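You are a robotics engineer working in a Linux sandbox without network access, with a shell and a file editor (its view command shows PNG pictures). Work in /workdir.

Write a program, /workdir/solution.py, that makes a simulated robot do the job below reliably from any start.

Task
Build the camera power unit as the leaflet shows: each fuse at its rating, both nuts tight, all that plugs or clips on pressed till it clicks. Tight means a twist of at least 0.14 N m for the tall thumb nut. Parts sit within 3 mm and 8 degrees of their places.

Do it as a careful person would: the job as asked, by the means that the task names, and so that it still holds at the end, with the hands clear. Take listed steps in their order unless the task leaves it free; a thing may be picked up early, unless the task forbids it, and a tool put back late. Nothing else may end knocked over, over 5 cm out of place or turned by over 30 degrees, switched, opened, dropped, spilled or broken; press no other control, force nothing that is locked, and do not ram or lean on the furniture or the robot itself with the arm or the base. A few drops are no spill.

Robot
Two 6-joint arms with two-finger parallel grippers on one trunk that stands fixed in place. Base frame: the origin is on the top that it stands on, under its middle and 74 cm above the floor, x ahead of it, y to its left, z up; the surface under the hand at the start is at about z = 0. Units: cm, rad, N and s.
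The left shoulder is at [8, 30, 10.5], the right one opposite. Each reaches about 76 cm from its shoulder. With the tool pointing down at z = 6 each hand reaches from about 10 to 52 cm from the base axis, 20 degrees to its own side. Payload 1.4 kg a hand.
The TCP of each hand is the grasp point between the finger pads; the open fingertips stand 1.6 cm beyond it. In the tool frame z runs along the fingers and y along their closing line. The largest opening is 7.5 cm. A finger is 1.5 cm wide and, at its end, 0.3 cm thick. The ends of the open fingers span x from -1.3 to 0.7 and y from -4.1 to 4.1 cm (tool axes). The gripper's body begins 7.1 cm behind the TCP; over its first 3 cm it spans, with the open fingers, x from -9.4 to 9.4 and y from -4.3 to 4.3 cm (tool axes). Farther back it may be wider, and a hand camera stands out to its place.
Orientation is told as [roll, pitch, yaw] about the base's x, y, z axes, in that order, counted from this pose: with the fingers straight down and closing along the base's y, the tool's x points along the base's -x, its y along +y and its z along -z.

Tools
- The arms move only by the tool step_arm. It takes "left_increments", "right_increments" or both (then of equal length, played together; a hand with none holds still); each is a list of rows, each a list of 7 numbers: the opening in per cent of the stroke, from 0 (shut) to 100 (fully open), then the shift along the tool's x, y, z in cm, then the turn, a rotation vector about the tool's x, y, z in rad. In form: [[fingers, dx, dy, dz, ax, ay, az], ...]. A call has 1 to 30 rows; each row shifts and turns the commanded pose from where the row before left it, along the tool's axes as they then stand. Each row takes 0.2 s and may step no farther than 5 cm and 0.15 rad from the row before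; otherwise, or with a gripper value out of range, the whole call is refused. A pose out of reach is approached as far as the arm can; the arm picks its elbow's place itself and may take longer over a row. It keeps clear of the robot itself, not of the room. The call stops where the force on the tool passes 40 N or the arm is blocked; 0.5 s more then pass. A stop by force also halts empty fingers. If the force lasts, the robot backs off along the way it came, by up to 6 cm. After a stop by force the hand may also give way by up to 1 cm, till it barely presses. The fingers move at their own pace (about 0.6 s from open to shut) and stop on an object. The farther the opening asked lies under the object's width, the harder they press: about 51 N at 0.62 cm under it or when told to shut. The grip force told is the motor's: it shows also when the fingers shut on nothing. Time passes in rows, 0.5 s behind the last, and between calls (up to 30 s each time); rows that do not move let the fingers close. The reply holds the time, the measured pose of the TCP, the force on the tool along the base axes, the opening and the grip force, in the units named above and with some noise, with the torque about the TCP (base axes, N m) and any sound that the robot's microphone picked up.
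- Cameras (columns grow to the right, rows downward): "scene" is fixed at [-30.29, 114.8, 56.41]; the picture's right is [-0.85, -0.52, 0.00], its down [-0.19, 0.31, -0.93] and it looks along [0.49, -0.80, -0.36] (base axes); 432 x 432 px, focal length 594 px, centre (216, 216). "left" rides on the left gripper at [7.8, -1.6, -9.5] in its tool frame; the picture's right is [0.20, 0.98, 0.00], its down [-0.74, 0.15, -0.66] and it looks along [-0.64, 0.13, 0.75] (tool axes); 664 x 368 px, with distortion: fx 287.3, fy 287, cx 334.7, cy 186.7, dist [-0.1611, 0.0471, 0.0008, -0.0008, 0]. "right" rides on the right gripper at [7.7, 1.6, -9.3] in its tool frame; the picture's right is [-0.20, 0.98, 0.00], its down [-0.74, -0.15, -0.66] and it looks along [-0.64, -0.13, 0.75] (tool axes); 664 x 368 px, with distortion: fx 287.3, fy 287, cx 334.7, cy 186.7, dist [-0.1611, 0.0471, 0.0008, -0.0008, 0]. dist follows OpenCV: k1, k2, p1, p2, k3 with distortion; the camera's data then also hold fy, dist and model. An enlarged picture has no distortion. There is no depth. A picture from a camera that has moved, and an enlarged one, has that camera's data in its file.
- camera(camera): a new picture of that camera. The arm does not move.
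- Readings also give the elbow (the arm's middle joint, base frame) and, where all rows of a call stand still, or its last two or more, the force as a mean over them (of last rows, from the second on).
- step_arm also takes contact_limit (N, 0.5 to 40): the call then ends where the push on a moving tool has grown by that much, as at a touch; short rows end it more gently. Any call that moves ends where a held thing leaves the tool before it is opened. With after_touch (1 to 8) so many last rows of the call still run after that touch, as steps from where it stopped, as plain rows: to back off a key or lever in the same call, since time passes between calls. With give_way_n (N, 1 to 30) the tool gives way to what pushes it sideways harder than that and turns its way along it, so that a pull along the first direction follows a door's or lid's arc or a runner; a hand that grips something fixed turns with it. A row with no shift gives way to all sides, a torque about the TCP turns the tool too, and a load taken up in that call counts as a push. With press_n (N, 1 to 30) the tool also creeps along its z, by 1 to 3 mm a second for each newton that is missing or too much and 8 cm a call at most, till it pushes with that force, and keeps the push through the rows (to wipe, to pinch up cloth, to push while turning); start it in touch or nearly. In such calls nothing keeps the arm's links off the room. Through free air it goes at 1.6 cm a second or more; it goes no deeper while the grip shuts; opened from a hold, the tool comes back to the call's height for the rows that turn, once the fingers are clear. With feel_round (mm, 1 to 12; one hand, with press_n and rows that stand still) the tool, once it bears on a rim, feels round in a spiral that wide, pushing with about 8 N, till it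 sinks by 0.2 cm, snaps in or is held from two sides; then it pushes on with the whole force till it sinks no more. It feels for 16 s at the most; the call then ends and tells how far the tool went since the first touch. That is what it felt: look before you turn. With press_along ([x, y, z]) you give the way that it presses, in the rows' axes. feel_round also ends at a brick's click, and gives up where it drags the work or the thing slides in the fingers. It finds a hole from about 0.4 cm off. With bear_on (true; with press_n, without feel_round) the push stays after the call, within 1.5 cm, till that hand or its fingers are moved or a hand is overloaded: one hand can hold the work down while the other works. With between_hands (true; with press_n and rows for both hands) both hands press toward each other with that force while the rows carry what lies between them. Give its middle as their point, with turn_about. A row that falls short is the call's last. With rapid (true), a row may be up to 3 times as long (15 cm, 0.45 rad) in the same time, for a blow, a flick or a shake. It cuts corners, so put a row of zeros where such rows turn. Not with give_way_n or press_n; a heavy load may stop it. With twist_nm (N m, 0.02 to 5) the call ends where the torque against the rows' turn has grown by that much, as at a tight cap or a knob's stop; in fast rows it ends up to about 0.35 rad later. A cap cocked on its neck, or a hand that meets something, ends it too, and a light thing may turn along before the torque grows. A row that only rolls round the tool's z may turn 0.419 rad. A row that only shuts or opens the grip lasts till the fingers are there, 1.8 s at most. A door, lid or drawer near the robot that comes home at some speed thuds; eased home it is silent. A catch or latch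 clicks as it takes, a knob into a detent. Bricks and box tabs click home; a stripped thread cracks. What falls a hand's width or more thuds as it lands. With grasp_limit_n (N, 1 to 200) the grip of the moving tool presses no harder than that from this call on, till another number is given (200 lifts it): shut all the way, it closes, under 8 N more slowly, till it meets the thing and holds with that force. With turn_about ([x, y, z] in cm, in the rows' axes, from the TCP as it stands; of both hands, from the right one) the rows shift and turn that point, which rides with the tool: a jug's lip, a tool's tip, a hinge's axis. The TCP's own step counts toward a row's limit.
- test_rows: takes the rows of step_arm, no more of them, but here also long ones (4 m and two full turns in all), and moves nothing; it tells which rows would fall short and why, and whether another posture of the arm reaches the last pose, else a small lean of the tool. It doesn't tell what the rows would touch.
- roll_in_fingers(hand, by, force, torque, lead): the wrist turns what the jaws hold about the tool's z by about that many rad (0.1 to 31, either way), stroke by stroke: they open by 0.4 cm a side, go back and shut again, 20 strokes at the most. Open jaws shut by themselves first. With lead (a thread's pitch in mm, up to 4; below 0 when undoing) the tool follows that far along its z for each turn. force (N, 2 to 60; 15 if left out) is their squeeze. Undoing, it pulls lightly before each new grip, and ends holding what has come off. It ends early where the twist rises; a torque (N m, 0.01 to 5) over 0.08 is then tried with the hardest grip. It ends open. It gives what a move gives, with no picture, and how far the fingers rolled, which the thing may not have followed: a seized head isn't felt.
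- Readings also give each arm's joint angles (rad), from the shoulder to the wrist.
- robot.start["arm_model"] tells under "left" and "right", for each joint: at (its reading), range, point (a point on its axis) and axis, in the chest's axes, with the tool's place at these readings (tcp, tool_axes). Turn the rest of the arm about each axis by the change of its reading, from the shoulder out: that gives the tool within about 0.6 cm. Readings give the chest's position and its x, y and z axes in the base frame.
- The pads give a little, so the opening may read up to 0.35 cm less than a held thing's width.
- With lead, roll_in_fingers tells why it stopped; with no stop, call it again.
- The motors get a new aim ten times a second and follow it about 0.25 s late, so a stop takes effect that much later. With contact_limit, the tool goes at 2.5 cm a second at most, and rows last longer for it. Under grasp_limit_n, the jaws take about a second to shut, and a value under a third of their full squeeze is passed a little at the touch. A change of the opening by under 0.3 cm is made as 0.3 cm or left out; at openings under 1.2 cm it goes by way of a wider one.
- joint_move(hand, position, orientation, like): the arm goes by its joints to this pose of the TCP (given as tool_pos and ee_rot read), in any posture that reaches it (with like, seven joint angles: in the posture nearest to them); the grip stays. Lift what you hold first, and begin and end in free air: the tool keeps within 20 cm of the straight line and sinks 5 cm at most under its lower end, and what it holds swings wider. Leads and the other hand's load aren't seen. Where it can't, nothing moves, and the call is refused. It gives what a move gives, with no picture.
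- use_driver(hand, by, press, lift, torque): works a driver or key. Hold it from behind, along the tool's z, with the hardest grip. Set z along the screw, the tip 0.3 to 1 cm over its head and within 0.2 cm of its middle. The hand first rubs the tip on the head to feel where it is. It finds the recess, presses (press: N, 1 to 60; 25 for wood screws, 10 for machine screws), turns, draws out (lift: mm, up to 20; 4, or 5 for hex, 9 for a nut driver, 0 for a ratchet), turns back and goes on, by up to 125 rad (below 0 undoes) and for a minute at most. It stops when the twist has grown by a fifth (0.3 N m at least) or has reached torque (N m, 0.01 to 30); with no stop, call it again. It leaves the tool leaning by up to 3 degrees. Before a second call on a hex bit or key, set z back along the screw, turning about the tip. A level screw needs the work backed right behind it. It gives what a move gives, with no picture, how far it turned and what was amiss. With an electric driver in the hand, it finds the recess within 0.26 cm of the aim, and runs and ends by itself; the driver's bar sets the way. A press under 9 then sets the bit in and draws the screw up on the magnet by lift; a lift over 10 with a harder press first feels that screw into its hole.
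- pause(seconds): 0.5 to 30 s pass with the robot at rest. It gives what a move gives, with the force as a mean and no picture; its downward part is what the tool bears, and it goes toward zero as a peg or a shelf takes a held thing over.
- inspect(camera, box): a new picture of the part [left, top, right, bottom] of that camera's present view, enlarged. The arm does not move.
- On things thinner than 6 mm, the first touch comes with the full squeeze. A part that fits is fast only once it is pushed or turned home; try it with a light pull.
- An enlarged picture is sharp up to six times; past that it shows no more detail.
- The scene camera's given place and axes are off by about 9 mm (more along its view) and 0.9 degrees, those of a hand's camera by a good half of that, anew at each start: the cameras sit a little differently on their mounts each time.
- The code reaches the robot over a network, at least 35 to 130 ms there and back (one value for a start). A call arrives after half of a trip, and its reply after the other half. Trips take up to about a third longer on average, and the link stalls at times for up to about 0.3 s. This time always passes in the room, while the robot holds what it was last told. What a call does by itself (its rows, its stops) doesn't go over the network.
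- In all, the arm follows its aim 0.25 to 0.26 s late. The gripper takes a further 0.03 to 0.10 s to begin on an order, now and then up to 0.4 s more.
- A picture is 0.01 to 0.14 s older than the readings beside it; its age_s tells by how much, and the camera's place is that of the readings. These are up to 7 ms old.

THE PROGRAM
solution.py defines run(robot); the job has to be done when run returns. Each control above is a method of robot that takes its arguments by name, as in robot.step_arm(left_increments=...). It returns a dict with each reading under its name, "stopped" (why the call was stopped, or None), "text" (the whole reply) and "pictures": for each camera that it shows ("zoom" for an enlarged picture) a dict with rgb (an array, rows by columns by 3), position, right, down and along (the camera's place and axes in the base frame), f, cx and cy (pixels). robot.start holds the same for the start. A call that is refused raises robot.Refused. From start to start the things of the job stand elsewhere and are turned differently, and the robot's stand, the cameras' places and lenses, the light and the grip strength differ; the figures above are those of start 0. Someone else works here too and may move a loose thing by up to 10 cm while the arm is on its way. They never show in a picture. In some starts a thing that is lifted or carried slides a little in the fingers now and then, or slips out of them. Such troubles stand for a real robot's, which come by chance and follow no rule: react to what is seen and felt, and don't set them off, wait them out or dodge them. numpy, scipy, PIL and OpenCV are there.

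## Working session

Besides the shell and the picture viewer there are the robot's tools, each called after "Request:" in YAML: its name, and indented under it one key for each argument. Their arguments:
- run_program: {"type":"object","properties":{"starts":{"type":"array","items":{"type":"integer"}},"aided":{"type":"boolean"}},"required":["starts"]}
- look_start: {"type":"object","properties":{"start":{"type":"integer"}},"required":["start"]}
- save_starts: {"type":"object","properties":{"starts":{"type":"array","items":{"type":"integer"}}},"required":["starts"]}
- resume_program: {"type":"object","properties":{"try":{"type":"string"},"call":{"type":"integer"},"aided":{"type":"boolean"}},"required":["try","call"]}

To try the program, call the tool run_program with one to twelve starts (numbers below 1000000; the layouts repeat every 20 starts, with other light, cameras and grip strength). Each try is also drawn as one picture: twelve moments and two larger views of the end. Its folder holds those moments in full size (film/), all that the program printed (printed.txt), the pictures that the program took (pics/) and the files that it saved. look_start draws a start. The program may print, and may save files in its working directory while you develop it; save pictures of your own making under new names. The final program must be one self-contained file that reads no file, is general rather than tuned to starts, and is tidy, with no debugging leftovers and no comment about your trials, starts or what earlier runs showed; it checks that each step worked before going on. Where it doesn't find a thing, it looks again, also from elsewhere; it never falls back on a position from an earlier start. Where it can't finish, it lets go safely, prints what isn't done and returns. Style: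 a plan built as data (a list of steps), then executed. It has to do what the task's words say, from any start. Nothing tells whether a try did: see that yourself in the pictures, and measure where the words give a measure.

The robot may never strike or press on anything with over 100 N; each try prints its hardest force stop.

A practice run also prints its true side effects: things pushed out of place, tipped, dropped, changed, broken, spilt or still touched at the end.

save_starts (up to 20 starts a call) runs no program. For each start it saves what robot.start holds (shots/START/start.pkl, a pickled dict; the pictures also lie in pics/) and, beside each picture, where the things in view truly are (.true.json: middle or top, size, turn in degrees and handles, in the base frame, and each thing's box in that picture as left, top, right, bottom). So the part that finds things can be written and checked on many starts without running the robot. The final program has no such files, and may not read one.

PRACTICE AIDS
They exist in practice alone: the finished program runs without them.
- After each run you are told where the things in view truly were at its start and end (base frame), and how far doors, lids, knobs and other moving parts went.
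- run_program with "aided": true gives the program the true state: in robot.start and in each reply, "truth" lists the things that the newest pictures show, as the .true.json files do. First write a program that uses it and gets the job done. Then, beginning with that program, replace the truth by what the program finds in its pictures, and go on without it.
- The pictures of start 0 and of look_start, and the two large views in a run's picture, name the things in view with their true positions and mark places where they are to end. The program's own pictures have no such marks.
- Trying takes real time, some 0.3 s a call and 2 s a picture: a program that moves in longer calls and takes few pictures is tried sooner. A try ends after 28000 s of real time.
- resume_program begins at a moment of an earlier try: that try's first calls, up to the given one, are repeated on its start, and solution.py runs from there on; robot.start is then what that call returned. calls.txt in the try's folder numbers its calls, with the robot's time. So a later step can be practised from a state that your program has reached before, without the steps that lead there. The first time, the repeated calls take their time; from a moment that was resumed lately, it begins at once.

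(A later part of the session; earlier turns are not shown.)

```bash
cd /workdir && cat src/a_geom.py src/b_solid.py src/c_bench.py
```

```text
import functools
import itertools
import math

import cv2
import numpy as np
from scipy.optimize import least_squares, linear_sum_assignment
from scipy.spatial import ConvexHull
from scipy.spatial.transform import Rotation

# ======================================================================== poses
# A pose is a 4 x 4 matrix; lengths are in cm.

EYE = np.eye(4)
X, Y, Z = np.eye(3)
TOOL_DOWN = np.diag([-1.0, 1.0, -1.0])
GOLDEN = math.pi * (3 - math.sqrt(5))
RANDOM = np.random.default_rng(1)


def pose(turn=None, at=(0, 0, 0)):
    m = np.eye(4)
    if turn is not None:
        m[:3, :3] = turn
    m[:3, 3] = at
    return m


def shift(*at):
    return pose(None, at if len(at) == 3 else at[0])


def rot(vector):
    return cv2.Rodrigues(np.asarray(vector, float))[0]


def rotvec(turn):
    v = np.array([turn[2, 1] - turn[1, 2], turn[0, 2] - turn[2, 0], turn[1, 0] - turn[0, 1]]) / 2
    sine, cosine = math.sqrt(v @ v), (turn[0, 0] + turn[1, 1] + turn[2, 2] - 1) / 2
    if cosine < -0.9:
        return Rotation.from_matrix(turn[:3, :3]).as_rotvec()
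    return v if sine < 1e-9 else v * (math.atan2(sine, cosine) / sine)


def spin(vector):
    return pose(rot(vector))


def inv(m):
    return pose(m[:3, :3].T, -m[:3, :3].T @ m[:3, 3])


def apply(m, points):
    return np.asarray(points, float) @ m[:3, :3].T + m[:3, 3]


def unit(v):
    v = np.asarray(v, float)
    return v / np.maximum(np.linalg.norm(v, axis=-1, keepdims=True), 1e-12)


def norm(v):
    return float(np.linalg.norm(v))


def nudged(m, step):
    """The pose m, shifted and turned along its own axes."""
    return m @ pose(rot(step[3:]), step[:3])


def step_between(a, b):
    d = inv(a) @ b
    return np.r_[d[:3, 3], rotvec(d)]


def tool_turn(roll, pitch, yaw):
    return rot(Z * yaw) @ rot(Y * pitch) @ rot(X * roll) @ TOOL_DOWN


def turn_onto(a, b):
    """The least turn that brings the direction a onto b."""
    axis = np.cross(a, b)
    if norm(axis) < 1e-9:
        return np.eye(3) if a @ b > 0 else rot(unit(np.cross(a, [0.8, 0.6, 0.01])) * math.pi)
    return rot(unit(axis) * math.atan2(norm(axis), a @ b))


def angle(a, b):
    return math.acos(np.clip(unit(a) @ unit(b), -1, 1))


def adjoint(m):
    """Turns a small step along the axes of the pose m into one along the axes that m is given in."""
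    a = np.zeros((6, 6))
    a[:3, :3] = a[3:, 3:] = m[:3, :3]
    a[:3, 3:] = np.cross(m[:3, 3], m[:3, :3].T).T
    return a


def poses(turns, places):
    m = np.zeros((*np.shape(places)[:-1], 4, 4))
    m[..., :3, :3], m[..., :3, 3], m[..., 3, 3] = turns, places, 1
    return m


def carried(many, points):
    """The points as each of many poses places them."""
    return points @ np.swapaxes(many[..., :3, :3], -1, -2) + many[..., None, :3, 3]


def small_steps(m):
    """Shift and turn of poses that are close to the identity."""
    turn = [m[..., 2, 1] - m[..., 1, 2], m[..., 0, 2] - m[..., 2, 0], m[..., 1, 0] - m[..., 0, 1]]
    return np.concatenate([m[..., :3, 3], np.stack(turn, -1) / 2], -1)


def between(a, b, count):
    """Poses on the straight way from a to b, without a."""
    step = step_between(a, b)
    return np.array([nudged(a, step * (i + 1) / count) for i in range(count)])


def spiral(count):
    """Directions spread evenly over the sphere."""
    z, bearing = 1 - (2 * np.arange(count) + 1) / count, GOLDEN * np.arange(count)
    return np.c_[np.sqrt(1 - z * z) * np.cos(bearing), np.sqrt(1 - z * z) * np.sin(bearing), z]
# ======================================================================== solids
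# Things are modelled as unions of coloured convex pieces.


class Piece:
    """A convex solid: its corners, the planes of its faces and its edges."""

    def __init__(self, corners, colour, solid=True, rounding=0.0):
        self.corners, self.colour = np.asarray(corners, float), np.array(colour, float)
        self.solid, self.rounding = solid, rounding
        hull = ConvexHull(self.corners)
        planes, face = [], []
        for equation in hull.equations:
            same = [i for i, p in enumerate(planes) if np.abs(p - equation).max() < 1e-5]
            face.append(same[0] if same else len(planes))
            if not same:
                planes.append(equation)
        self.planes = np.array(planes)
        self.edges = [(*np.delete(hull.simplices[i], k), face[i], face[j])
                      for i, around in enumerate(hull.neighbors) for k, j in enumerate(around)
                      if i < j and face[i] != face[j]]
        self.low, self.high = self.corners.min(0), self.corners.max(0)


class Body:
    def __init__(self, pieces):
        self.pieces = pieces
        self.corners = np.vstack([p.corners for p in pieces if p.solid])
        self.low, self.high = self.corners.min(0), self.corners.max(0)
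        self.middle, self.radius = (self.low + self.high) / 2, norm(self.high - self.low) / 2
        self.centres = np.array([(p.low + p.high) / 2 for p in pieces])
        self.radii = np.array([norm(p.high - p.low) / 2 for p in pieces])
        self.ends = np.array([(p.corners[a], p.corners[b]) for p in pieces for a, b, _, _ in p.edges])
        self.sides = np.array([(p.planes[f], p.planes[g]) for p in pieces for _, _, f, g in p.edges])
        self.owner = np.array([i for i, p in enumerate(pieces) for _ in p.edges])
        self.bend = (self.sides[:, 0, :3] * self.sides[:, 1, :3]).sum(1)
        self.rounding = np.array([p.rounding for p in pieces])[self.owner] * (self.bend < 0.85)

    def cast(self, origin, rays):
        """For unit rays from one origin: distance, normal and colour of the first hit."""
        reach, normal, colour = np.full(len(rays), np.inf), np.zeros((len(rays), 3)), np.zeros((len(rays), 3))
        to = self.centres - origin
        cone = np.sqrt(np.maximum((to * to).sum(1) - self.radii ** 2, 0))
        near = (to @ rays.T > cone[:, None]) | (cone == 0)[:, None]
        for i in np.flatnonzero(near.any(1)):
            piece, idx = self.pieces[i], np.flatnonzero(near[i])
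            slope = piece.planes[:, :3] @ rays[idx].T
            slope[slope == 0] = 1e-12
            t = -(piece.planes[:, :3] @ origin + piece.planes[:, 3])[:, None] / slope
            entering = np.where(slope < 0, t, -np.inf)
            enter, leave = entering.max(0), np.where(slope > 0, t, np.inf).min(0)
            hit = (enter < leave) & (enter > 0) & (enter < reach[idx])
            idx = idx[hit]
            reach[idx], colour[idx] = enter[hit], piece.colour
            normal[idx] = piece.planes[entering[:, hit].argmax(0), :3]
        return reach, normal, colour

    def clearance(self, points, limit=3.0):
        """Roughly how far each point is from the body; below 0 inside it."""
        gap = np.full(len(points), limit)
        low, high = points.min(0) - limit, points.max(0) + limit
        for piece in self.pieces:
            if piece.solid and (piece.high > low).all() and (piece.low < high).all():
                gap = np.minimum(gap, (piece.planes[:, :3] @ points.T + piece.planes[:, 3:]).max(0))
        return gap

    def outline(self, pace):
        """Points along all edges, about pace apart."""
        solid = self.ends[[self.pieces[i].solid for i in self.owner]]
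        points = np.vstack([np.linspace(a, b, int(norm(b - a) / pace) + 2) for a, b in solid])
        order = np.argsort(-np.linalg.norm(points - self.middle, axis=1))
        return points[order][np.unique(np.rint(points[order] / pace * 1.5), axis=0, return_index=True)[1]]


def cast(scene, origin, rays):
    """Ray casting in a list of (body, pose); also tells which of them each ray hits."""
    reach, which = np.full(len(rays), np.inf), np.full(len(rays), -1)
    normal, colour = np.zeros((len(rays), 3)), np.zeros((len(rays), 3))
    for i, (body, at) in enumerate(scene):
        r, n, c = body.cast(apply(inv(at), origin), rays @ at[:3, :3])
        hit = r < reach
        reach[hit], normal[hit], colour[hit], which[hit] = r[hit], n[hit] @ at[:3, :3].T, c[hit], i
    return reach, normal, colour, which


def rect(dx, dy, x=0.0, y=0.0):
    return np.array([(-1, -1), (1, -1), (1, 1), (-1, 1)]) * (dx / 2, dy / 2) + (x, y)


def ring(radius, x=0.0, y=0.0, n=20):
    a = (np.arange(n) + 0.5) * 2 * math.pi / n
    return np.c_[np.cos(a), np.sin(a)] * radius * 2 / (1 + math.cos(math.pi / n)) + (x, y)


def loft(colour, *levels, rounding=0.0):
    """The convex solid through outlines, each given with its height."""
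    return Piece(np.vstack([np.c_[outline, np.full(len(outline), z)] for outline, z in levels]), colour, True, rounding)


def prism(colour, outline, z0, z1, rounding=0.0):
    return loft(colour, (outline, z0), (outline, z1), rounding=rounding)


def patch(colour, outline, axis, level):
    """A printed mark on a face; the outline is in the two other axes."""
    return Piece(np.vstack([np.insert(outline, axis, level + d, 1) for d in (-0.004, 0.004)]), colour, False)


def walls(colour, outer, inner, z0, z1, lead=0.0):
    """A tube between two outlines with as many corners, its mouth bevelled by lead."""
    pieces, middle = [], inner.mean(0)
    for i in range(len(outer)):
        side = [i - 1, i]
        if len(inner) == 4:
            mouth = inner + lead * np.sign(inner - middle)
        else:
            mouth = inner + lead * unit(inner - middle)
        levels = [(np.vstack([outer[side], inner[side]]), z0), (inner[side], z1 - lead),
                  (np.vstack([outer[side], mouth[side]]), z1)]
        pieces.append(loft(colour, *levels))
    return pieces


class Relief:
    """Heights over the bench, also widened by several margins, to test points for collisions."""

    CELL, CORNER, SHAPE = 0.1, np.array([-55.0, -70.0]), (1000, 1400)
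    MARGINS = np.array([0, 0.1, 0.2, 0.3, 0.5, 0.8, 1.2, 1.8, 4.5])

    def __init__(self, scene, below=None):
        self.heights = np.zeros((len(self.MARGINS), *self.SHAPE), np.float16) if below is None else below.heights.copy()
        for body, at in scene:
            self.add(body, at)

    def cells(self, points):
        return np.clip((points[..., :2] - self.CORNER) / self.CELL + 0.5, 0, np.array(self.SHAPE) - 1).astype(int)

    def add(self, body, at):
        corners = apply(at, body.corners)
        low, high = self.cells(corners.min(0) - self.MARGINS[-1]), self.cells(corners.max(0) + self.MARGINS[-1]) + 1
        top = np.zeros(high - low, np.float32)
        for piece in (p for p in body.pieces if p.solid):
            corners = apply(at, piece.corners)
            a, b = self.cells(corners.min(0)), self.cells(corners.max(0)) + 1
            x, y = (self.CORNER[k] + self.CELL * np.arange(a[k], b[k]) for k in (0, 1))
            upper, lower = np.full(b - a, corners[:, 2].max()), np.full(b - a, -np.inf)
            for nx, ny, nz, d in piece.planes @ inv(at):
                z = (0.4 * self.CELL * math.hypot(nx, ny) - d - nx * x[:, None] - ny * y) / (nz or 1e-9)
                upper, lower = (np.minimum(upper, z), lower) if nz >= 0 else (upper, np.maximum(lower, z))
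            window = top[a[0] - low[0]:b[0] - low[0], a[1] - low[1]:b[1] - low[1]]
            np.maximum(window, np.where(upper >= lower, upper, 0), out=window)
        grown = 0
        for heights, margin in zip(self.heights, self.MARGINS):
            while grown < round(margin / self.CELL):
                top = cv2.dilate(top, cv2.getStructuringElement((cv2.MORPH_CROSS, cv2.MORPH_RECT)[grown % 2], (3, 3)))
                grown += 1
            window = heights[low[0]:high[0], low[1]:high[1]]
            window[:] = np.maximum(window, top)

    def height(self, points, level=0):
        cells = self.cells(points)
        return self.heights[level, cells[..., 0], cells[..., 1]].astype(np.float32)

    def clear(self, points, level):
        """Whether all points along the last axis keep the margin of their level; downward, half of it does."""
        return (points[..., 2] - self.height(points, level) >= self.MARGINS[level] / 2).all(-1)

    def in_sight(self, eyes, points):
        way = unit(eyes - points)[..., None, :] * np.geomspace(0.6, 14, 14)[:, None]
        return self.clear(points[..., None, :] + way, 0)
# ======================================================================== the bench
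# Everything is given in the frame of the chassis: under its middle, on the table, x away from the robot.

BLACK, DARK, STEEL, WHITE = (80, 80, 85), (85, 85, 90), (225, 225, 228), (245, 245, 245)
GREEN, PCB_GREEN, BOARD_BLUE, WOOD = (80, 200, 100), (55, 125, 75), (85, 120, 170), (200, 160, 115)
TABLE_GREY, SHIRT = (215, 215, 215), (200, 105, 60)
BOARD_TOP, FLOOR_TOP, PCB_TOP, WALL_TOP = 0.9, 1.5, 2.1, 3.3
FUSE_X, TERMINAL_X, ROW_Y = -2.0, -5.8, (10.2, 6.8, 3.4, 0.0)
STUDS, STUD_TOP = ((5.8, 10.8), (5.8, 0.6)), 2.7
HOLDER_Y = (18.5, 23.0, 27.5, 32.0)


def socket(colour, x, y, outer, inner, z0, z1, lead=0.09):
    return walls(colour, rect(*outer, x, y), rect(*inner, x, y), z0, z1, lead)


def stud(x, y, radius, z0, z1):
    foot, tip = ring(radius, x, y, 12), ring(radius - 0.08, x, y, 12)
    return loft((200, 200, 205), (foot, z0), (foot, z1 - 0.12), (tip, z1))


def chassis_pieces():
    pieces = [prism(STEEL, outline, BOARD_TOP, WALL_TOP - 0.01, 0.06) for side in (1, -1)
              for outline in (rect(0.395, 25.99, side * 8.3), rect(16.99, 0.395, 0, side * 12.8))]
    pieces += [prism(STEEL, rect(16.2, 25.2), BOARD_TOP, FLOOR_TOP),
               prism(PCB_GREEN, rect(8.39, 17.61, -3.795, 3.3), FLOOR_TOP, PCB_TOP + 0.01)]
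    for y in ROW_Y:
        pieces += socket(BLACK, FUSE_X, y, (0.807, 2.147), (0.2, 1.545), PCB_TOP, 3.293)
        pieces += socket(GREEN, TERMINAL_X, y, (1.267, 1.989), (0.86, 1.58), PCB_TOP, 3.0)
    pieces += socket(BLACK, -5.5, -3.8, (2.884, 2.286), (2.28, 1.68), PCB_TOP, 2.897)
    pieces += socket(BLACK, 5.0, -4.0, (1.485, 2.483), (0.88, 1.88), FLOOR_TOP, 2.393)
    pieces += socket(BLACK, 0.0, -9.4, (10.633, 5.232), (9.86, 4.46), FLOOR_TOP, 2.495)
    pieces += walls(WHITE, ring(0.806, -1.4, -3.8, 14), ring(0.434, -1.4, -3.8, 14), PCB_TOP, 2.895, 0.09)
    return pieces + [stud(x, y, 0.247, FLOOR_TOP, STUD_TOP) for x, y in STUDS]


def board_pieces():
    """The job board under the chassis, with the holders for the parts."""
    pieces = [prism(WOOD, rect(26.97, 71.98, 2.5), 0, BOARD_TOP, 0.1),
              prism(BOARD_BLUE, rect(26.18, 71.19, 2.5), 0.8, BOARD_TOP + 0.02)]
    holders = [(x, y, size, top) for y in HOLDER_Y
               for x, size, top in ((-0.5, (1.246, 2.593), 1.635), (-6.5, (1.909, 2.626), 1.793))]
    holders += [(-1, -18.5, (3.338, 2.728), 1.585), (-1, -25, (1.925, 1.925), 1.695), (-1, -31.5, (1.922, 2.921), 1.695)]
    for x, y, size, top in holders:
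        pieces += socket(BLACK, x, y, size, np.subtract(size, 1.01), BOARD_TOP, top, 0.001)
    return pieces + [stud(x, 17, 0.215, BOARD_TOP, 2.1) for x in (6.5, 12.5)]


CHASSIS, BENCH = Body(chassis_pieces()), Body(chassis_pieces() + board_pieces())
TABLE = Body([prism(TABLE_GREY, rect(75, 110, -8, 0), -3, 0)])
TRUNK = Body([prism(DARK, ring(7, n=12), 0, 60)] + [piece for y in (30, -30) for piece in (
    prism(DARK, rect(7.8, 20.8, 5.8, y), 0, 1), prism(DARK, ring(5.2, 6, y, 8), 0, 14))])
SHIRT_FOOT = np.array([(-3.5, 47), (-2.5, 44), (3, 40), (9, 39), (19, 39.5), (22, 58), (8, 63), (-1, 57)])
SCENERY = Body([loft(WHITE, (rect(17, 43, 26.5, 0), 0), (rect(6, 43, 30, 0), 27)), prism(WHITE, rect(8, 130, 34), 0, 30),
                loft(SHIRT, (SHIRT_FOOT, 0), (SHIRT_FOOT, 6), (0.75 * SHIRT_FOOT + (2.6, 12.6), 14.3))])


# ======================================================================== the hand
# In the tool frame; gap is the distance between the pads.


# height, back, front, inner face, outer face at the back and at the front
FINGER = ((1.6, -0.53, 0.7, 0.04, 0.33, 0.33), (-1.16, -2.5, 0.9, 0.04, 0.3, 0.69), (-4.5, -4.9, 1.0, 0.26, 0.6, 2.0),
          (-5.6, -9.6, 1.0, 0.3, 2.6, 2.5), (-6.9, -9.6, 1.0, 0.3, 2.6, 2.6))
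PALM = [prism(DARK, rect(10.2, 8.6, -4.3), -9.2, -6.6), prism(DARK, ring(2.9, -4.4, 0, 8), -19.5, -9.2),
        prism(DARK, rect(2.2, 4, -8), -11.6, -9.2)]
CAMERA_MOUNT = [loft(DARK, (rect(0.8, 6, 8.4), -12.6), (rect(3.4, 6, 8.4), -10.8), (rect(0.8, 6, 8.4), -9.1)),
                prism(DARK, rect(9, 3, 3), -12.6, -10.6)]


def finger_pieces(gap, sections=FINGER):
    def level(side, z, back, front, inner, outer_back, outer_front):
        return np.c_[[front, back, back, front], side * (gap / 2 + np.array([inner, inner, outer_back, outer_front]))], z

    return [loft(DARK, level(side, *a), level(side, *b)) for side in (1, -1) for a, b in zip(sections, sections[1:])]


@functools.lru_cache(None)
def hand(gap, with_camera=True):
    return Body(finger_pieces(gap) + PALM + (CAMERA_MOUNT if with_camera else []))


PALM_POINTS = Body(PALM + CAMERA_MOUNT).outline(1.5)
FINGER_POINTS = np.vstack([Body(finger_pieces(2.0, FINGER[:2])).outline(0.45), Body(finger_pieces(2.0, FINGER[1:])).outline(1.0)])
HAND_LEVELS = np.r_[np.digitize(-FINGER_POINTS[:, 2], [-0.3, 1.3, 3]) + 1, np.full(len(PALM_POINTS), 5)]


def hand_points(gap):
    return np.vstack([FINGER_POINTS + np.sign(FINGER_POINTS[:, 1:2]) * Y * (gap / 2 - 1), PALM_POINTS])
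```

```bash
cd /workdir && cat src/c_parts.py src/d_vision.py
```

```text
# ======================================================================== the parts
# Each is given as it stands in the unit: x away from the robot, z up from the face that it rests on there.

BRASS, YELLOW, LEMON, BLUE, RED = (170, 130, 40), (240, 200, 47), (250, 235, 90), (75, 132, 232), (212, 65, 60)
ORANGE, PURPLE, GREY, INK, ZINC = (240, 145, 80), (142, 80, 215), (150, 154, 162), (66, 66, 70), (200, 200, 205)
TILTS = np.array([rot(Z * yaw) @ turn_onto(up, Z) for up in spiral(100) for yaw in np.arange(24) * math.pi / 12])


class Kind:
    """A kind of part.

    grips: boxes (x, y, z from, z to) with the axes that the fingers may close along;
    rests: its directions that point up when it lies still; turns: how often it repeats in a turn about its z;
    holders: where it can be stood on the job board; entry: how far it sinks from first touch to its seat.
    """

    def __init__(self, pieces, grips, rests, turns=1, holders=(), entry=0.0, squeeze=30):
        self.body, self.entry, self.squeeze = Body(pieces), entry, squeeze
        self.grips = [(np.array([-x / 2, -y / 2, z0]), np.array([x / 2, y / 2, z1]), axis)
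                      for (x, y, z0, z1), axes in grips for axis in axes]
        self.rests = np.array([turn_onto(unit(up), Z) for up in rests])
        self.alike = np.array([spin(Z * 2 * math.pi * k / turns) for k in range(turns)])
        self.holders = [shift(at) @ spin(Z * yaw) for at in holders for yaw in (0, math.pi)[:1 + (turns == 1)]]
        self.points = self.body.outline(0.4)


def plug(colour, dx, dy, key, length):
    def outline(x, y, cut):
        return np.array([(x, y), (x, -y), (cut - x, -y), (-x, cut - y), (-x, y - cut), (cut - x, y)])

    full, tip = outline(dx / 2, dy / 2, key), outline(dx / 2 - 0.087, dy / 2 - 0.087, key - 0.05)
    return loft(colour, (full, 0), (full, 0.12 - length), (tip, -length))


def fuse(colour):
    blades = [loft(STEEL, (rect(0.14, 0.53, 0, y), 0), (rect(0.14, 0.53, 0, y), -0.56), (rect(0.04, 0.46, 0, y), -0.68))
              for y in (0.47, -0.47)]
    return Kind([prism(colour, rect(0.5, 1.84), 0, 1.04, 0.06), prism(colour, rect(0.555, 1.9), 1.04, 1.24, 0.05), *blades],
                [((0.52, 1.87, 0, 1.24), (0, 1))], (X, -X), 2, [(-0.5, y, 1.635) for y in HOLDER_Y], 0.68, 25)


FUSES = {2: fuse(GREY), 3: fuse(PURPLE), 5: fuse(ORANGE), 10: fuse(RED)}
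MODULE = Kind([prism(ZINC, rect(5.09, 7.88), 0, 2.8, 0.08), patch(LEMON, rect(1.607, 6.78, -1.264), 2, 2.8),
               *(piece for side in (1, -1) for piece in (prism(ZINC, rect(1.77, 2.02, 1.22, side * 4.95), 0, 0.2),
                                                         patch(INK, ring(0.305, 1.2, side * 5.1, 12), 2, 0.2)))],
              [((5.09, 3, 0.4, 2.8), (0,))], (Z,), entry=STUD_TOP - FLOOR_TOP, squeeze=45)
NUT = Kind([prism(BRASS, ring(1.083, n=24), 2.72, 3.9, 0.08), prism(BRASS, ring(0.586), 0, 2.72, 0.04),
            patch(INK, ring(0.33, n=12), 2, 0)],
           [((2.166, 0.3, 2.72, 3.9), (0,))], ((1, 0, 0.183), -Z), 24, [(x, 17, BOARD_TOP) for x in (6.5, 12.5)], 1.0, 40)
RELAY = Kind([prism(BLUE, rect(2.744, 2.075), 0.5, 3.41, 0.08), prism(INK, rect(2.8, 2.143), 0, 0.5, 0.04),
              plug(INK, 2.22, 1.625, 0.415, 0.6), patch(ORANGE, rect(0.504, 1.218, -0.914), 2, 3.41)],
             [((2.75, 2.08, 0.6, 3.41), (0, 1))], (X, -X, Y, -Y, Z, -Z), 1, [(-1, -18.5, 1.585)], 0.6)
BUZZER = Kind([prism(INK, ring(1.05, n=24), 0, 1.304, 0.1), patch(GREY, ring(0.205, n=12), 2, 1.304),
               loft(ZINC, (ring(0.397), 0), (ring(0.397), -0.64), (ring(0.318), -0.725))],
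              [((2.1, 0.3, 0, 1.3), (0,))], (X, Z, -Z), 24, [(-1, -25, 1.695)], 0.72)
TAMPER = Kind([prism(RED, rect(1.193, 2.8), 0, 1.5, 0.08), prism(STEEL, rect(0.408, 2.2, 0, -0.206), 1.5, 1.613),
               plug(INK, 0.818, 1.829, 0.328, 0.708)],
              [((1.193, 2.8, 0, 1.5), (0, 1))], (X, -X, Y, -Y, Z), 1, [(-1, -31.5, 1.695)], 0.7)
GUARD = Kind([prism(YELLOW, rect(1.47, 13), 2.57, 2.87, 0.05), *walls(YELLOW, rect(1.47, 13), rect(0.95, 12.45), 0, 2.57, 0.001)],
             [((1.47, 12, 0, 2.87), (0, 2))], (X, -X, Z, -Z), 2, entry=2.43, squeeze=35)
TERMINAL = Kind([prism(GREEN, rect(1.24, 1.64), 0, 1.5, 0.07), plug(GREEN, 0.793, 1.504, 0.311, 0.796),
                 *(patch(INK, rect(0.495, 0.336, 0.084, y), 2, 1.5) for y in (-0.502, 0, 0.502)),
                 *(patch(INK, ring(0.17, y, 0.65, 8), 0, -0.62) for y in (-0.502, 0, 0.502))],
                [((1.24, 1.64, 0, 1.5), (0, 1))], (X, -X, Y, -Y, Z, -Z), 1, [(-6.5, y, 1.793) for y in HOLDER_Y], 0.8)
BATTERY = Kind([prism(BLACK, rect(9.7, 4.265), 0, 5.173, 0.1),
                *(patch(colour, rect(0.884, 0.884, 3.9, y), 2, 5.173) for colour, y in ((RED, 1.24), (ZINC, -1.24))),
                *(patch(colour, rect(8.09, z1 - z0, 0, (z0 + z1) / 2), 1, y) for y in (2.133, -2.133)
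                  for colour, z0, z1 in ((WHITE, 0.871, 3.587), ((60, 95, 200), 3.587, 4.455)))],
               [((3, 4.265, 2, 5.173), (1,))], (Z, Y, -Y), entry=1.0, squeeze=200)
CLIP = Kind([prism(WHITE, rect(2.36, 5.1), 0, 0.424, 0.08),
             *(loft(WHITE, (rect(2.4, 0.36, 0, side * 2.385), 0), (rect(2.4, 0.36, 0, side * 2.385), -4.08),
                    (rect(2.4, 0.235, 0, side * 2.447), -4.3)) for side in (1, -1))],
            [((2.4, 5.13, -1.8, 0.424), (1,))], (X, -X, Y, -Y, Z, -Z), 2, entry=4.3)
# ======================================================================== fitting models to pictures

SEARCH = 14


class View:
    """A picture without distortion, and the pose of its camera."""

    def __init__(self, picture, at, balance=(1, 1, 1)):
        rgb = picture["rgb"].astype(np.float32)
        self.f, self.centre = picture["f"], np.array([picture["cx"], picture["cy"]]) - 0.5
        self.size = np.array(rgb.shape[1::-1])
        self.valid = np.ones(rgb.shape[:2], np.uint8)
        if "dist" in picture:
            self.valid[:5] = 0
            lens = np.array([[self.f, 0, self.centre[0]], [0, picture["fy"], self.centre[1]], [0, 0, 1]])
            self.size, self.centre = self.size + (200, 110), self.centre + (100, 55)
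            ideal = np.array([[self.f, 0, self.centre[0]], [0, self.f, self.centre[1]], [0, 0, 1]])
            maps = cv2.initUndistortRectifyMap(lens, np.array(picture["dist"], float), None, ideal,
                                               tuple(map(int, self.size)), cv2.CV_32FC1)
            rgb = cv2.remap(rgb, *maps, cv2.INTER_CUBIC, borderMode=cv2.BORDER_REPLICATE)
            self.valid = cv2.remap(self.valid, *maps, cv2.INTER_NEAREST)
        self.rgb, self.at, self.own = np.maximum(rgb, 0) * np.float32(balance), at, []
        self.valid = cv2.erode(self.valid, np.ones((7, 7), np.uint8), borderValue=0)

    @property
    def eye(self):
        return self.at[:3, 3]

    def moved(self, by):
        self.at, self.own = by @ self.at, [(body, by @ at) for body, at in self.own]
        return self

    def project(self, points):
        p = apply(inv(self.at), points)
        return p[..., :2] / np.maximum(p[..., 2:], 1e-3) * self.f + self.centre

    def rays(self, pixels):
        p = (np.asarray(pixels, float) - self.centre) / self.f
        return unit(np.concatenate([p, np.ones_like(p[..., :1])], -1)) @ self.at[:3, :3].T

    def on_level(self, pixels, z):
        rays = self.rays(pixels)
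        return self.eye + rays * ((z - self.eye[2]) / np.minimum(rays[..., 2:], -1e-3))

    def holds(self, pixels):
        u, v = np.clip(np.rint(pixels), 0, self.size - 1).astype(int).T
        return self.valid[v, u].T > 0

    def colours(self, pixels, blur=0.0):
        image = cv2.GaussianBlur(self.rgb, (0, 0), blur) if blur else self.rgb
        p = np.float32(pixels)
        if p.ndim == 2:
            return self.colours(p[:, None], blur)[:, 0]
        return cv2.remap(image, p[..., 0], p[..., 1], cv2.INTER_LINEAR, borderMode=cv2.BORDER_REPLICATE)


def shaded(colour, normal):
    return colour * (0.54 + 0.46 * np.clip(normal[:, 2:], -0.4, 1))


def likeness(seen, expected):
    """How well a colour in the picture agrees with the model's, from 0 to 1."""
    a, b = seen.sum(-1, keepdims=True) + 45, expected.sum(-1, keepdims=True) + 45
    hue = (((seen + 15) / a - (expected + 15) / b) ** 2).sum(-1)
    return np.exp(-hue / (2 * 0.11 ** 2) - np.log(a / b)[..., 0] ** 2 / (2 * 0.6 ** 2))


class Edges:
    """Points on the edges of a body that a view should show, with the colours on their two sides."""

    def __init__(self, view, body, at, scene, count):
        eye = apply(inv(at), view.eye)
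        facing = body.sides[..., :3] @ eye + body.sides[..., 3] > 0
        outline = facing[:, 0] != facing[:, 1]
        edge = np.flatnonzero(outline | (facing[:, 0] & (body.bend < 0.85)))
        a, b = body.ends[edge, 0], body.ends[edge, 1]
        length = np.linalg.norm(b - a, axis=1)
        pixel = norm(np.clip(eye, body.low, body.high) - eye) / view.f
        self.finest = float(np.clip(0.016 / pixel, 1, 3))
        for _ in range(2):
            run = np.cumsum(length)
            marks = np.arange(1.5 * pixel, run[-1], max(3 * pixel, run[-1] / (30 * count)))
            k = np.searchsorted(run, marks)
            share = 1 - (run[k] - marks) / length[k]
            points = a[k] + (b - a)[k] * share[:, None]
            pixels = view.project(apply(at, points))
            keep = np.flatnonzero(view.holds(pixels))
            if len(keep) == 0:
                break
            length = length * np.isin(np.arange(len(length)), k[keep]) + 1e-9
        keep = keep[::max(1, round(len(keep) / (3 * count)))]
        k, share, points, pixels = k[keep], share[keep], points[keep], pixels[keep]
        along = view.project(apply(at, points + 0.01 * unit(b - a)[k])) - pixels
        across = unit(along) @ [[0, 1], [-1, 0]]
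        rays = view.rays(np.vstack([pixels, pixels - 2 * across, pixels + 2 * across]))
        reach, normal, colour, which = (x.reshape(3, len(k), *x.shape[1:])
                                        for x in cast([(body, at), *scene], view.eye, rays))
        distance = np.linalg.norm(points - eye, axis=1)
        reach = np.minimum(reach, 1e3)
        sides = np.stack([shaded(colour[1], normal[1]), shaded(colour[2], normal[2])], 1)
        differ = (np.abs(colour[1] - colour[2]).sum(1) > 20) | ((normal[1] * normal[2]).sum(1) < 0.85)
        covered = ((which[1:] > 0) & (reach[1:] < distance - 0.3)).any(0)
        keep = (reach[0] > distance - 0.03) & differ & ~covered & (which[1:] == 0).any(0)
        self.view, self.edge, self.share = view, edge[k][keep], share[keep]
        corner = body.sides[self.edge, :, :3].sum(1)
        bulge = unit(np.cross((b - a)[k], points - eye)[keep])
        bulge = np.where(outline[self.edge, None], bulge * np.sign((bulge * corner).sum(1, keepdims=True)), unit(corner))
        self.points = points[keep] + body.rounding[self.edge, None] * (bulge - corner / (1 + body.bend[self.edge, None]))
        self.pixels, self.across = view.project(apply(at, self.points)), across[keep]
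        self.sides, self.known = sides[keep], (which[1:] >= 0).T[keep]
        local = inv(view.at) @ at
        p = apply(local, self.points)
        self.gradient = np.c_[self.across, -(self.across * p[:, :2]).sum(1) / p[:, 2]] * view.f / p[:, 2:] @ local[:3, :3]
        self.jacobian = np.c_[self.gradient, np.cross(self.points, self.gradient)]

    def search(self, pace):
        """Rate the places across each edge point, pace pixels apart; gives the ratings and the exact places."""
        steps = np.arange(-SEARCH - 2, SEARCH + 3) * pace
        line = self.pixels[:, None] + steps[:, None] * self.across[:, None]
        along = (self.across @ [[0, 1], [-1, 0]])[:, None] * pace
        seen = self.view.colours(np.vstack([line - along, line, line + along]), 0.5 * pace)
        seen = seen.reshape(3, len(line), len(steps), 3).mean(0)
        slope = np.linalg.norm(seen[:, 2:] - seen[:, :-2], axis=2)
        before, after = seen[:, :-4], seen[:, 4:]
        low, mid, high = slope[:, :-2], slope[:, 1:-1], slope[:, 2:]
        contrast = mid / (30 + np.linalg.norm(before + after, axis=2) / 2)
        rating = (mid >= low) * (mid > high) * contrast ** 2 / (contrast ** 2 + 0.07 ** 2)
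        for side, colour in enumerate((before, after)):
            rating *= np.where(self.known[:, side, None], 0.05 + 0.95 * likeness(colour, self.sides[:, side, None]), 0.8)
        change = self.sides[:, 1] - self.sides[:, 0]
        sure = self.known.all(1) & (np.linalg.norm(change, axis=1) > 0.2 * np.linalg.norm(self.sides, axis=2).max(1))
        agree = (unit(after - before) * unit(change)[:, None]).sum(2)
        rating *= np.where(sure[:, None], np.clip(0.55 + 0.6 * agree, 0.05, 1), 0.8)
        rating *= self.view.holds(line[:, 2:-2])
        exact = np.clip((high - low) / np.maximum(2 * (2 * mid - low - high), 1e-6), -0.5, 0.5)
        return rating, (steps[2:-2] + exact * pace)


class Fit:
    """A pose found in pictures: how well it is supported (0 to 1), by how many points, and its covariance."""

    def __init__(self, at, support=0.0, count=0, spread=None):
        self.at, self.support, self.count, self.spread = at, support, count, spread


def best_step(jacobian, rating, pace, spread, offset):
    """Search the steps that the spread allows for the one that lays most edge points on edges."""
    thin = slice(None, None, max(1, len(rating) // 200))
    jacobian, rating = jacobian[thin] / pace[thin, None], rating[thin].astype(np.float32)
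    mean, cov, information = -offset, spread, np.linalg.inv(spread)
    rows = np.arange(len(rating))[:, None]
    for width in (1.6, 1.3, 1.0, 0.8):
        kernel = np.exp(-np.arange(-4, 5) ** 2 / (2 * width ** 2))
        padded = np.pad(rating, ((0, 0), (5, 5)))
        soft = np.max([np.roll(padded, k - 4, 1) * w for k, w in enumerate(kernel)], 0)
        steps = mean + RANDOM.standard_normal((900, 6)) @ np.linalg.cholesky(cov).T
        steps[0] = mean
        place = np.clip(np.rint(jacobian @ steps.T) + SEARCH + 5, 0, soft.shape[1] - 1).astype(int)
        merit = soft[rows, place].mean(0) - 0.003 * (((steps + offset) @ information) * (steps + offset)).sum(1)
        best = steps[np.argsort(-merit)[:40]]
        mean, cov = best[:4].mean(0), np.cov(best.T) * 0.7 + cov * 0.02
    return mean


def fit(views, body, at, spread, scene=(), count=300):
    """Refine the pose of a body until its edges lie on those in the views; spread is the covariance of at."""
    first, information, cov, result = at, np.linalg.inv(spread), spread, Fit(at)
    for attempt in range(5):
        groups = [g for g in (Edges(v, body, at, [*scene, *v.own], count) for v in views) if len(g.points) > 5]
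        if not groups:
            return Fit(first)
        paces = [np.clip(2.5 * np.sqrt(((g.jacobian @ cov) * g.jacobian).sum(1).mean()) / SEARCH, g.finest, 8) for g in groups]
        rating, place = (np.vstack(x) for x in zip(*(g.search(p) for g, p in zip(groups, paces))))
        jacobian = np.vstack([g.jacobian for g in groups])
        pace = np.concatenate([np.full(len(g.points), p) for g, p in zip(groups, paces)])
        offset = step_between(first, at)
        step = best_step(jacobian, rating, pace, spread, offset) if attempt == 0 else np.zeros(6)
        for width in (2.0, 1.5, 1.2, 0.9, 0.7, 0.6):
            miss = place - (jacobian @ step)[:, None]
            near = rating * np.exp(-miss ** 2 / (2 * (width * pace[:, None]) ** 2))
            total = near.sum(1)
            weight = total / (total + 0.15) / pace ** 2 * min(1, 100 / len(pace))
            normal = (jacobian.T * weight) @ jacobian + information
            pull = jacobian.T @ (weight * (near * miss).sum(1) / (total + 1e-9))
            step = step + np.linalg.solve(normal, pull - information @ (offset + step))
        at, cov = nudged(at, step), np.linalg.inv(normal) * 9
        support = (rating * np.exp(-miss ** 2 / (2 * pace[:, None] ** 2))).max(1).mean()
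        result = Fit(at, support, len(pace), cov / 9)
        if paces == [g.finest for g in groups] and np.abs(jacobian @ step / pace).mean() < 0.7:
            break
    return result


def spread_of(at, along, about, centre=(0, 0, 0), axes=np.eye(3)):
    """Covariance of a pose that is unsure by so much along the given axes and about a point of the body."""
    turn = at[:3, :3].T @ axes
    m = np.zeros((6, 6))
    m[:3, :3], m[3:, 3:] = turn * along, turn * about
    m[:3, 3:] = np.cross(centre, m[3:, 3:].T).T
    return m @ m.T
```

```bash
cd /workdir && cat src/d_vision2.py src/e_arm.py
```

```text
# ======================================================================== recognising a part in pictures

SIGHTLINES = spiral(200)


def paint_likeness(seen, paint):
    """How well a colour in the picture agrees with a paint in light or shade, from 0 to 1."""
    a, b = seen.sum(-1, keepdims=True) + 30, paint.sum(-1, keepdims=True) + 30
    hue = (((seen + 10) / a - (paint + 10) / b) ** 2).sum(-1)
    light = np.log(a / b)[..., 0]
    return np.exp(-hue / (2 * 0.09 ** 2) - np.maximum(np.maximum(light - 0.05, -light - 0.7), 0) ** 2 / (2 * 0.25 ** 2))


class Looks:
    """For each sightline: points spread over the faces of a body that show, and points on its edges that show."""

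    FACES, EDGES = 60, 60

    def __init__(self, body):
        self.paints = np.unique([p.colour for p in body.pieces], axis=0)
        order = np.arange(6 * self.FACES * 4)
        disc = np.sqrt((order + 0.5) / len(order))[:, None] * np.c_[np.cos(GOLDEN * order), np.sin(GOLDEN * order)]
        faces, paint, area, edges, along = [], [], [], [], []
        for line in SIGHTLINES:
            away = 14 + 2 * body.radius
            view = View({"rgb": np.zeros((600, 600, 1)), "f": 280 * away / body.radius / 1.1, "cx": 300, "cy": 300},
                        pose(turn_onto(Z, -line), body.middle + away * line), 1)
            rays = view.rays(300 + 280 * disc)
            reach, _, colour = body.cast(view.eye, rays)
            hit = np.flatnonzero(np.isfinite(reach))
            area.append(len(hit) / len(order) * math.pi * (1.1 * body.radius) ** 2)
            hit = hit[np.linspace(0, len(hit) - 1, self.FACES).astype(int)]
            faces.append(view.eye + rays[hit] * reach[hit, None])
            paint.append(np.abs(colour[hit, None] - self.paints).sum(2).argmin(1))
            shown = Edges(view, body, EYE, [], self.EDGES)
            some = np.linspace(0, len(shown.points) - 1, self.EDGES).astype(int)
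            edges.append(shown.points[some])
            along.append(unit(np.diff(body.ends[shown.edge[some]], axis=1)[:, 0]))
        self.paint, self.area, self.along = np.array(paint), np.array(area), np.array(along, np.float32)
        self.points = np.float32(np.concatenate([faces, edges], 1) - body.middle)
        self.area /= self.area.mean()


looks = functools.lru_cache(None)(Looks)


class Clues:
    """A small picture centred on a place, as maps of what speaks for each paint and for edges of each direction."""

    SIZE, BINS = 160, 12

    def __init__(self, view, body, place, reach, scene):
        self.looks, self.eye = looks(body), view.eye
        self.turn = view.at[:3, :3] @ turn_onto(Z, unit(apply(inv(view.at), place)))
        self.scale = self.SIZE / 2 / (1.1 * body.radius + reach)
        self.f = self.scale * norm(place - view.eye)
        grid = np.stack(np.meshgrid(*[np.arange(self.SIZE) - self.SIZE / 2] * 2), -1) / self.f
        rays = unit(np.dstack([grid, np.ones(grid.shape[:2])])) @ self.turn.T
        pixels = view.project(view.eye + rays)
        seen = view.colours(pixels, max(0.45 * view.f / self.f, 0.4))
        distance, _, behind, which = (x.reshape(*seen.shape[:2], *x.shape[1:])
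                                      for x in cast([*scene, *view.own], view.eye, rays.reshape(-1, 3)))
        hidden = (distance < norm(place - view.eye) - body.radius - reach) | ~view.holds(pixels.reshape(-1, 2)).reshape(which.shape)
        usual = paint_likeness(seen, behind) * (which >= 0)
        usual = cv2.dilate(usual, np.ones((3, 3)))
        self.paints = np.float32([np.where(hidden, 0, 1.3 * paint_likeness(seen, p) * (1 - 0.77 * usual) - 0.3)
                                  for p in self.looks.paints])
        level = cv2.GaussianBlur(np.linalg.norm(seen, axis=2), (0, 0), 1) + 30
        dx, dy = (cv2.Sobel(seen, -1, *d) / (4 * level[..., None]) for d in ((1, 0), (0, 1)))
        a, b = (dx * dx - dy * dy).sum(2), 2 * (dx * dy).sum(2)
        strength, heading = np.hypot(a, b), np.arctan2(b, a)
        strength = strength / (strength + 0.09 ** 2) * (cv2.dilate(np.uint8(hidden), np.ones((5, 5))) == 0)
        self.edges = np.float32([strength * np.exp(4 * (np.cos(heading - 2 * math.pi * k / self.BINS) - 1))
                                 for k in range(self.BINS)])

    def soften(self, slack):
        """Make the maps forgive a pose that is off by about slack cm."""
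        width = max(slack * self.scale, 0.7)
        disc = cv2.getStructuringElement(cv2.MORPH_ELLIPSE, (2 * int(width) + 1,) * 2)
        edges = [cv2.GaussianBlur(cv2.dilate(e, disc), (0, 0), 0.6 * width) for e in self.edges]
        usual = cv2.GaussianBlur(np.mean(edges, 0), (0, 0), 2 * width)
        self.maps = np.float32([*(e - 0.7 * usual for e in edges),
                                *(cv2.GaussianBlur(p, (0, 0), 0.5 * width) for p in self.paints)]).ravel()

    def pixels(self, local):
        return local[..., :2] / local[..., 2:] * np.float32(self.f)

    def rate(self, turns, middles):
        """The merit of each turn of the body with each of the places given for its middle."""
        middles = np.float32((middles - self.eye) @ self.turn)
        turns, anchor = np.float32(self.turn.T @ turns), middles.mean(1, keepdims=True)
        line = ((-anchor @ turns)[:, 0] @ np.float32(SIGHTLINES.T)).argmax(1)
        back, faces = turns.transpose(0, 2, 1), self.looks.FACES
        local = self.looks.points[line] @ back + anchor
        along = self.looks.along[line] @ back
        along = along[..., :2] - local[:, faces:, :2] * (along[..., 2:] / local[:, faces:, 2:])
        bins = np.rint(np.arctan2(along[..., 0], -along[..., 1]) * (self.BINS / math.pi)).astype(int) % self.BINS
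        spots = self.pixels(local) + self.SIZE / 2
        shifts = np.rint(self.pixels(middles) - self.pixels(anchor)).astype(np.int32) @ np.int32([1, self.SIZE])
        index = np.clip(np.rint(spots), 0, self.SIZE - 1).astype(np.int32) @ np.int32([1, self.SIZE])
        index += np.c_[self.BINS + self.looks.paint[line], bins] * self.SIZE ** 2
        found = self.maps.take(index[:, None] + shifts[..., None], mode="clip")
        size = self.looks.area[line, None]
        return found[..., :faces].mean(2) * size + 1.6 * found[..., faces:].mean(2) * size ** 0.3


def improve(clues, body, at, along, about, rounds=3):
    """Try poses about at, closer and closer; gives the best merit and its pose."""
    turn, middle, cov = at[:3, :3], apply(at, body.middle), np.diag(np.r_[[along] * 3, [about] * 3] ** 2)
    for _ in range(rounds):
        steps = RANDOM.standard_normal((250, 6)) @ np.linalg.cholesky(cov).T
        steps[0] = 0
        turns = Rotation.from_rotvec(steps[:, 3:]).as_matrix() @ turn
        merit = np.mean([c.rate(turns, middle + steps[:, None, :3])[:, 0] for c in clues], 0)
        best = steps[np.argsort(-merit)[:16]]
        step, cov = best[:4].mean(0), 0.8 * np.cov(best.T) + 0.1 * cov
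        turn, middle = rot(step[3:]) @ turn, middle + step[:3]
    return merit.max(), pose(turn, middle) @ shift(-body.middle)


def guesses(clues, body, turns, place, reach, relief, seeds=(), alike=EYE[None]):
    """The likeliest different poses of a body that lies within reach of a place, each with its merit."""
    slack = 0.05 + 0.06 * body.radius
    line = np.arange(-int(reach / slack / 2), int(reach / slack / 2) + 1) * 2 * slack
    offsets = np.array([(x, y, 0) for x in line for y in line if math.hypot(x, y) <= reach + slack]) + place * (1, 1, 0)
    for c in clues:
        c.soften(slack)
    skin, found = body.outline(body.radius / 2.5) - body.middle, []
    for some in np.array_split(turns, len(turns) * len(offsets) // 20000 + 1):
        points = skin @ some.transpose(0, 2, 1)
        points = np.take_along_axis(points, np.argsort(points[..., 2:], 1)[:, :24], 1)
        middles = np.tile(offsets, (len(some), 1, 1))
        middles[..., 2] = (relief.height(points[:, None] + offsets[:, None]) - points[:, None, :, 2]).max(2)
        merit = np.mean([c.rate(some, middles) for c in clues], 0)
        found += [(m.max(), pose(turn, at[m.argmax()])) for m, turn, at in zip(merit, some, middles)]
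    found = [(merit, at @ shift(-body.middle)) for merit, at in distinct(found, alike, 20)] + [(0, at) for at in seeds]
    for keep, share in ((8, 1.0), (8, 0.4)):
        for c in clues:
            c.soften(slack * share * 0.7)
        found = distinct([improve(clues, body, at, 1.3 * slack * share, 0.12 * share) for _, at in found], alike, keep)
    return found


def distinct(found, alike, count):
    """The best of these (merit, pose) whose poses are clearly turned against each other."""
    chosen, turns = [], np.zeros((0, 9))
    for merit, at in sorted(found, key=lambda f: -f[0]):
        if len(chosen) < count and (turns @ at[:3, :3].ravel() < 2.75).all():
            chosen.append((merit, at))
            turns = np.vstack([turns, (at @ alike)[:, :3, :3].reshape(-1, 9)])
    return chosen
# ======================================================================== the arms

SHOULDER, UPPER_ARM, FOREARM, FOREARM_BEND, WRIST, HAND, HAND_OFFSET = 2.0, 26.4, 25.224, 0.2402, 7.4, 16.62, 4.4
STROKE = 7.5


class Trouble(Exception):
    """A step did not go as it should."""


def forward(q):
    """Tool poses for joint angles, from the middle of the shoulder; also a point and the axis of each joint."""
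    swing, lift, bend, nod, wag, roll = np.moveaxis(q, -1, 0)[..., None]
    out, side = np.cos(swing) * X + np.sin(swing) * Y, np.cos(swing) * Y - np.sin(swing) * X

    def link(pitch):
        return out * np.sin(pitch) + Z * np.cos(pitch)

    elbow = SHOULDER * out + UPPER_ARM * link(lift)
    wrist = elbow + FOREARM * link(lift + bend - FOREARM_BEND)
    ahead, back = link(lift + bend + nod), link(lift + bend + nod + math.pi / 2)
    hub = wrist + WRIST * ahead
    z, across = ahead * np.cos(wag) + side * np.sin(wag), side * np.cos(wag) - ahead * np.sin(wag)
    x, y = back * np.cos(roll) + across * np.sin(roll), across * np.cos(roll) - back * np.sin(roll)
    tools = poses(np.stack([x, y, z], -1), hub + HAND * z + HAND_OFFSET * x)
    points = np.stack([0 * out, SHOULDER * out, elbow, wrist, hub, hub], -2)
    return tools, points, np.stack([0 * out + Z, side, side, side, -back, z], -2)


def backward(tools):
    """Joint angles for tool poses; an arm too short for one gets a bend below its range."""
    x, z = tools[..., :3, 0], tools[..., :3, 2]
    hub = tools[..., :3, 3] - HAND * z - HAND_OFFSET * x
    swing = np.arctan2(hub[..., 1:2], hub[..., :1])
    out, side = np.cos(swing) * X + np.sin(swing) * Y, np.cos(swing) * Y - np.sin(swing) * X

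    def dot(a, b):
        return (a * b).sum(-1, keepdims=True)

    wag, pitch = np.arcsin(np.clip(dot(z, side), -1, 1)), np.arctan2(dot(z, out), z[..., 2:]) % (2 * math.pi)
    ahead, back = out * np.sin(pitch) + Z * np.cos(pitch), out * np.cos(pitch) - Z * np.sin(pitch)
    u, v = dot(hub - WRIST * ahead, out) - SHOULDER, (hub - WRIST * ahead)[..., 2:]
    cosine = (u * u + v * v - UPPER_ARM ** 2 - FOREARM ** 2) / (2 * UPPER_ARM * FOREARM)
    knee = np.arccos(np.clip(cosine, -1, 1))
    lift = np.arctan2(u, v) - np.arctan2(FOREARM * np.sin(knee), UPPER_ARM + FOREARM * np.cos(knee))
    bend = np.where(np.abs(cosine) < 0.97, knee + FOREARM_BEND, -1)
    roll = np.arctan2(dot(x, side * np.cos(wag) - ahead * np.sin(wag)), dot(x, back))
    return np.concatenate([swing, lift, bend, pitch - lift - bend, wag, roll], -1)


def camera_pose(picture):
    u, _, v = np.linalg.svd(np.c_[picture["right"], picture["down"], picture["along"]])
    return pose(u @ v, picture["position"])


class Linkage:
    """Where an arm's tool and camera truly are for its readings, learnt from sightings of the bench and fingers."""

    # foot (6), zeros of the joints (6), their sag (6), camera mount (6)
    DOUBT = np.r_[5, 5, 0.4, 0.012, 0.012, 0.1, 0.001, [0.05] * 5, 0.001, [0.02] * 5, [0.6] * 3, [0.015] * 3]
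    PLAY = np.diag(np.r_[[0.055] * 3, [0.002] * 3] ** 2)

    def __init__(self, foot, mount):
        self.foot, self.given_mount = foot, mount
        self.errors, self.spread = np.zeros(24), np.diag(self.DOUBT ** 2)
        self.bench_sightings, self.finger_sightings = [], []

    def mount(self, errors=None):
        return nudged(self.given_mount, (self.errors if errors is None else errors)[18:])

    @staticmethod
    def misreading(q, errors):
        tools, points, axes = forward(q)
        lever = np.cross(axes, tools[..., None, :3, 3] - points)[..., 2] / -30
        return errors[6:12] + errors[12:18] * lever

    def shape(self, q, errors=None):
        """The true tool poses and the places of the joints."""
        errors = self.errors if errors is None else errors
        tools, points, _ = forward(q + self.misreading(q, errors))
        foot = nudged(self.foot, errors[:6])
        return foot @ tools, apply(foot, points)

    def tools(self, q):
        return self.shape(q)[0]

    def joints(self, tools):
        true = backward(inv(nudged(self.foot, self.errors[:6])) @ tools)
        return true - self.misreading(true - self.errors[6:12], self.errors)

    def camera_spread(self, q):
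        """How unsure the camera's pose is, as a step along the bench's axes."""
        undo = inv(self.tools(q) @ self.mount())
        slope = np.array([small_steps(self.shape(q, e)[0] @ self.mount(e) @ undo)
                          for e in self.errors + 1e-4 * np.eye(24)]).T / 1e-4
        to_bench = adjoint(inv(undo))
        return slope @ self.spread @ slope.T + to_bench @ self.PLAY @ to_bench.T

    def saw_bench(self, q, camera, spread):
        weight = np.linalg.cholesky(np.linalg.inv(spread + adjoint(camera) @ self.PLAY @ adjoint(camera).T)).T
        self.bench_sightings.append((q, inv(camera), weight))
        self.update()

    def saw_fingers(self, mount, spread):
        self.finger_sightings.append((inv(mount), np.linalg.cholesky(np.linalg.inv(spread + self.PLAY / 4)).T))
        self.update()

    def misfits(self, errors):
        rows = [weight @ small_steps(self.mount(errors) @ undo) for undo, weight in self.finger_sightings]
        if self.bench_sightings:
            q, undo, weight = map(np.array, zip(*self.bench_sightings))
            rows += list((weight @ small_steps(self.shape(q, errors)[0] @ self.mount(errors) @ undo)[..., None])[..., 0])
        return np.array(rows)

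    def update(self):
        for attempt in range(4):
            misfit = self.misfits(self.errors)
            slope = np.array([self.misfits(e) - misfit for e in self.errors + 1e-5 * np.eye(24)]) / 1e-5
            trust = 1 / np.sqrt(1 + (misfit ** 2).sum(1, keepdims=True) / 30) if attempt > 1 else 1
            slope, misfit = (slope * trust).reshape(24, -1), (misfit * trust).ravel()
            self.spread = np.linalg.inv(slope @ slope.T + np.diag(self.DOUBT ** -2.0))
            self.errors = self.errors - self.spread @ (slope @ misfit + self.errors / self.DOUBT ** 2)
```

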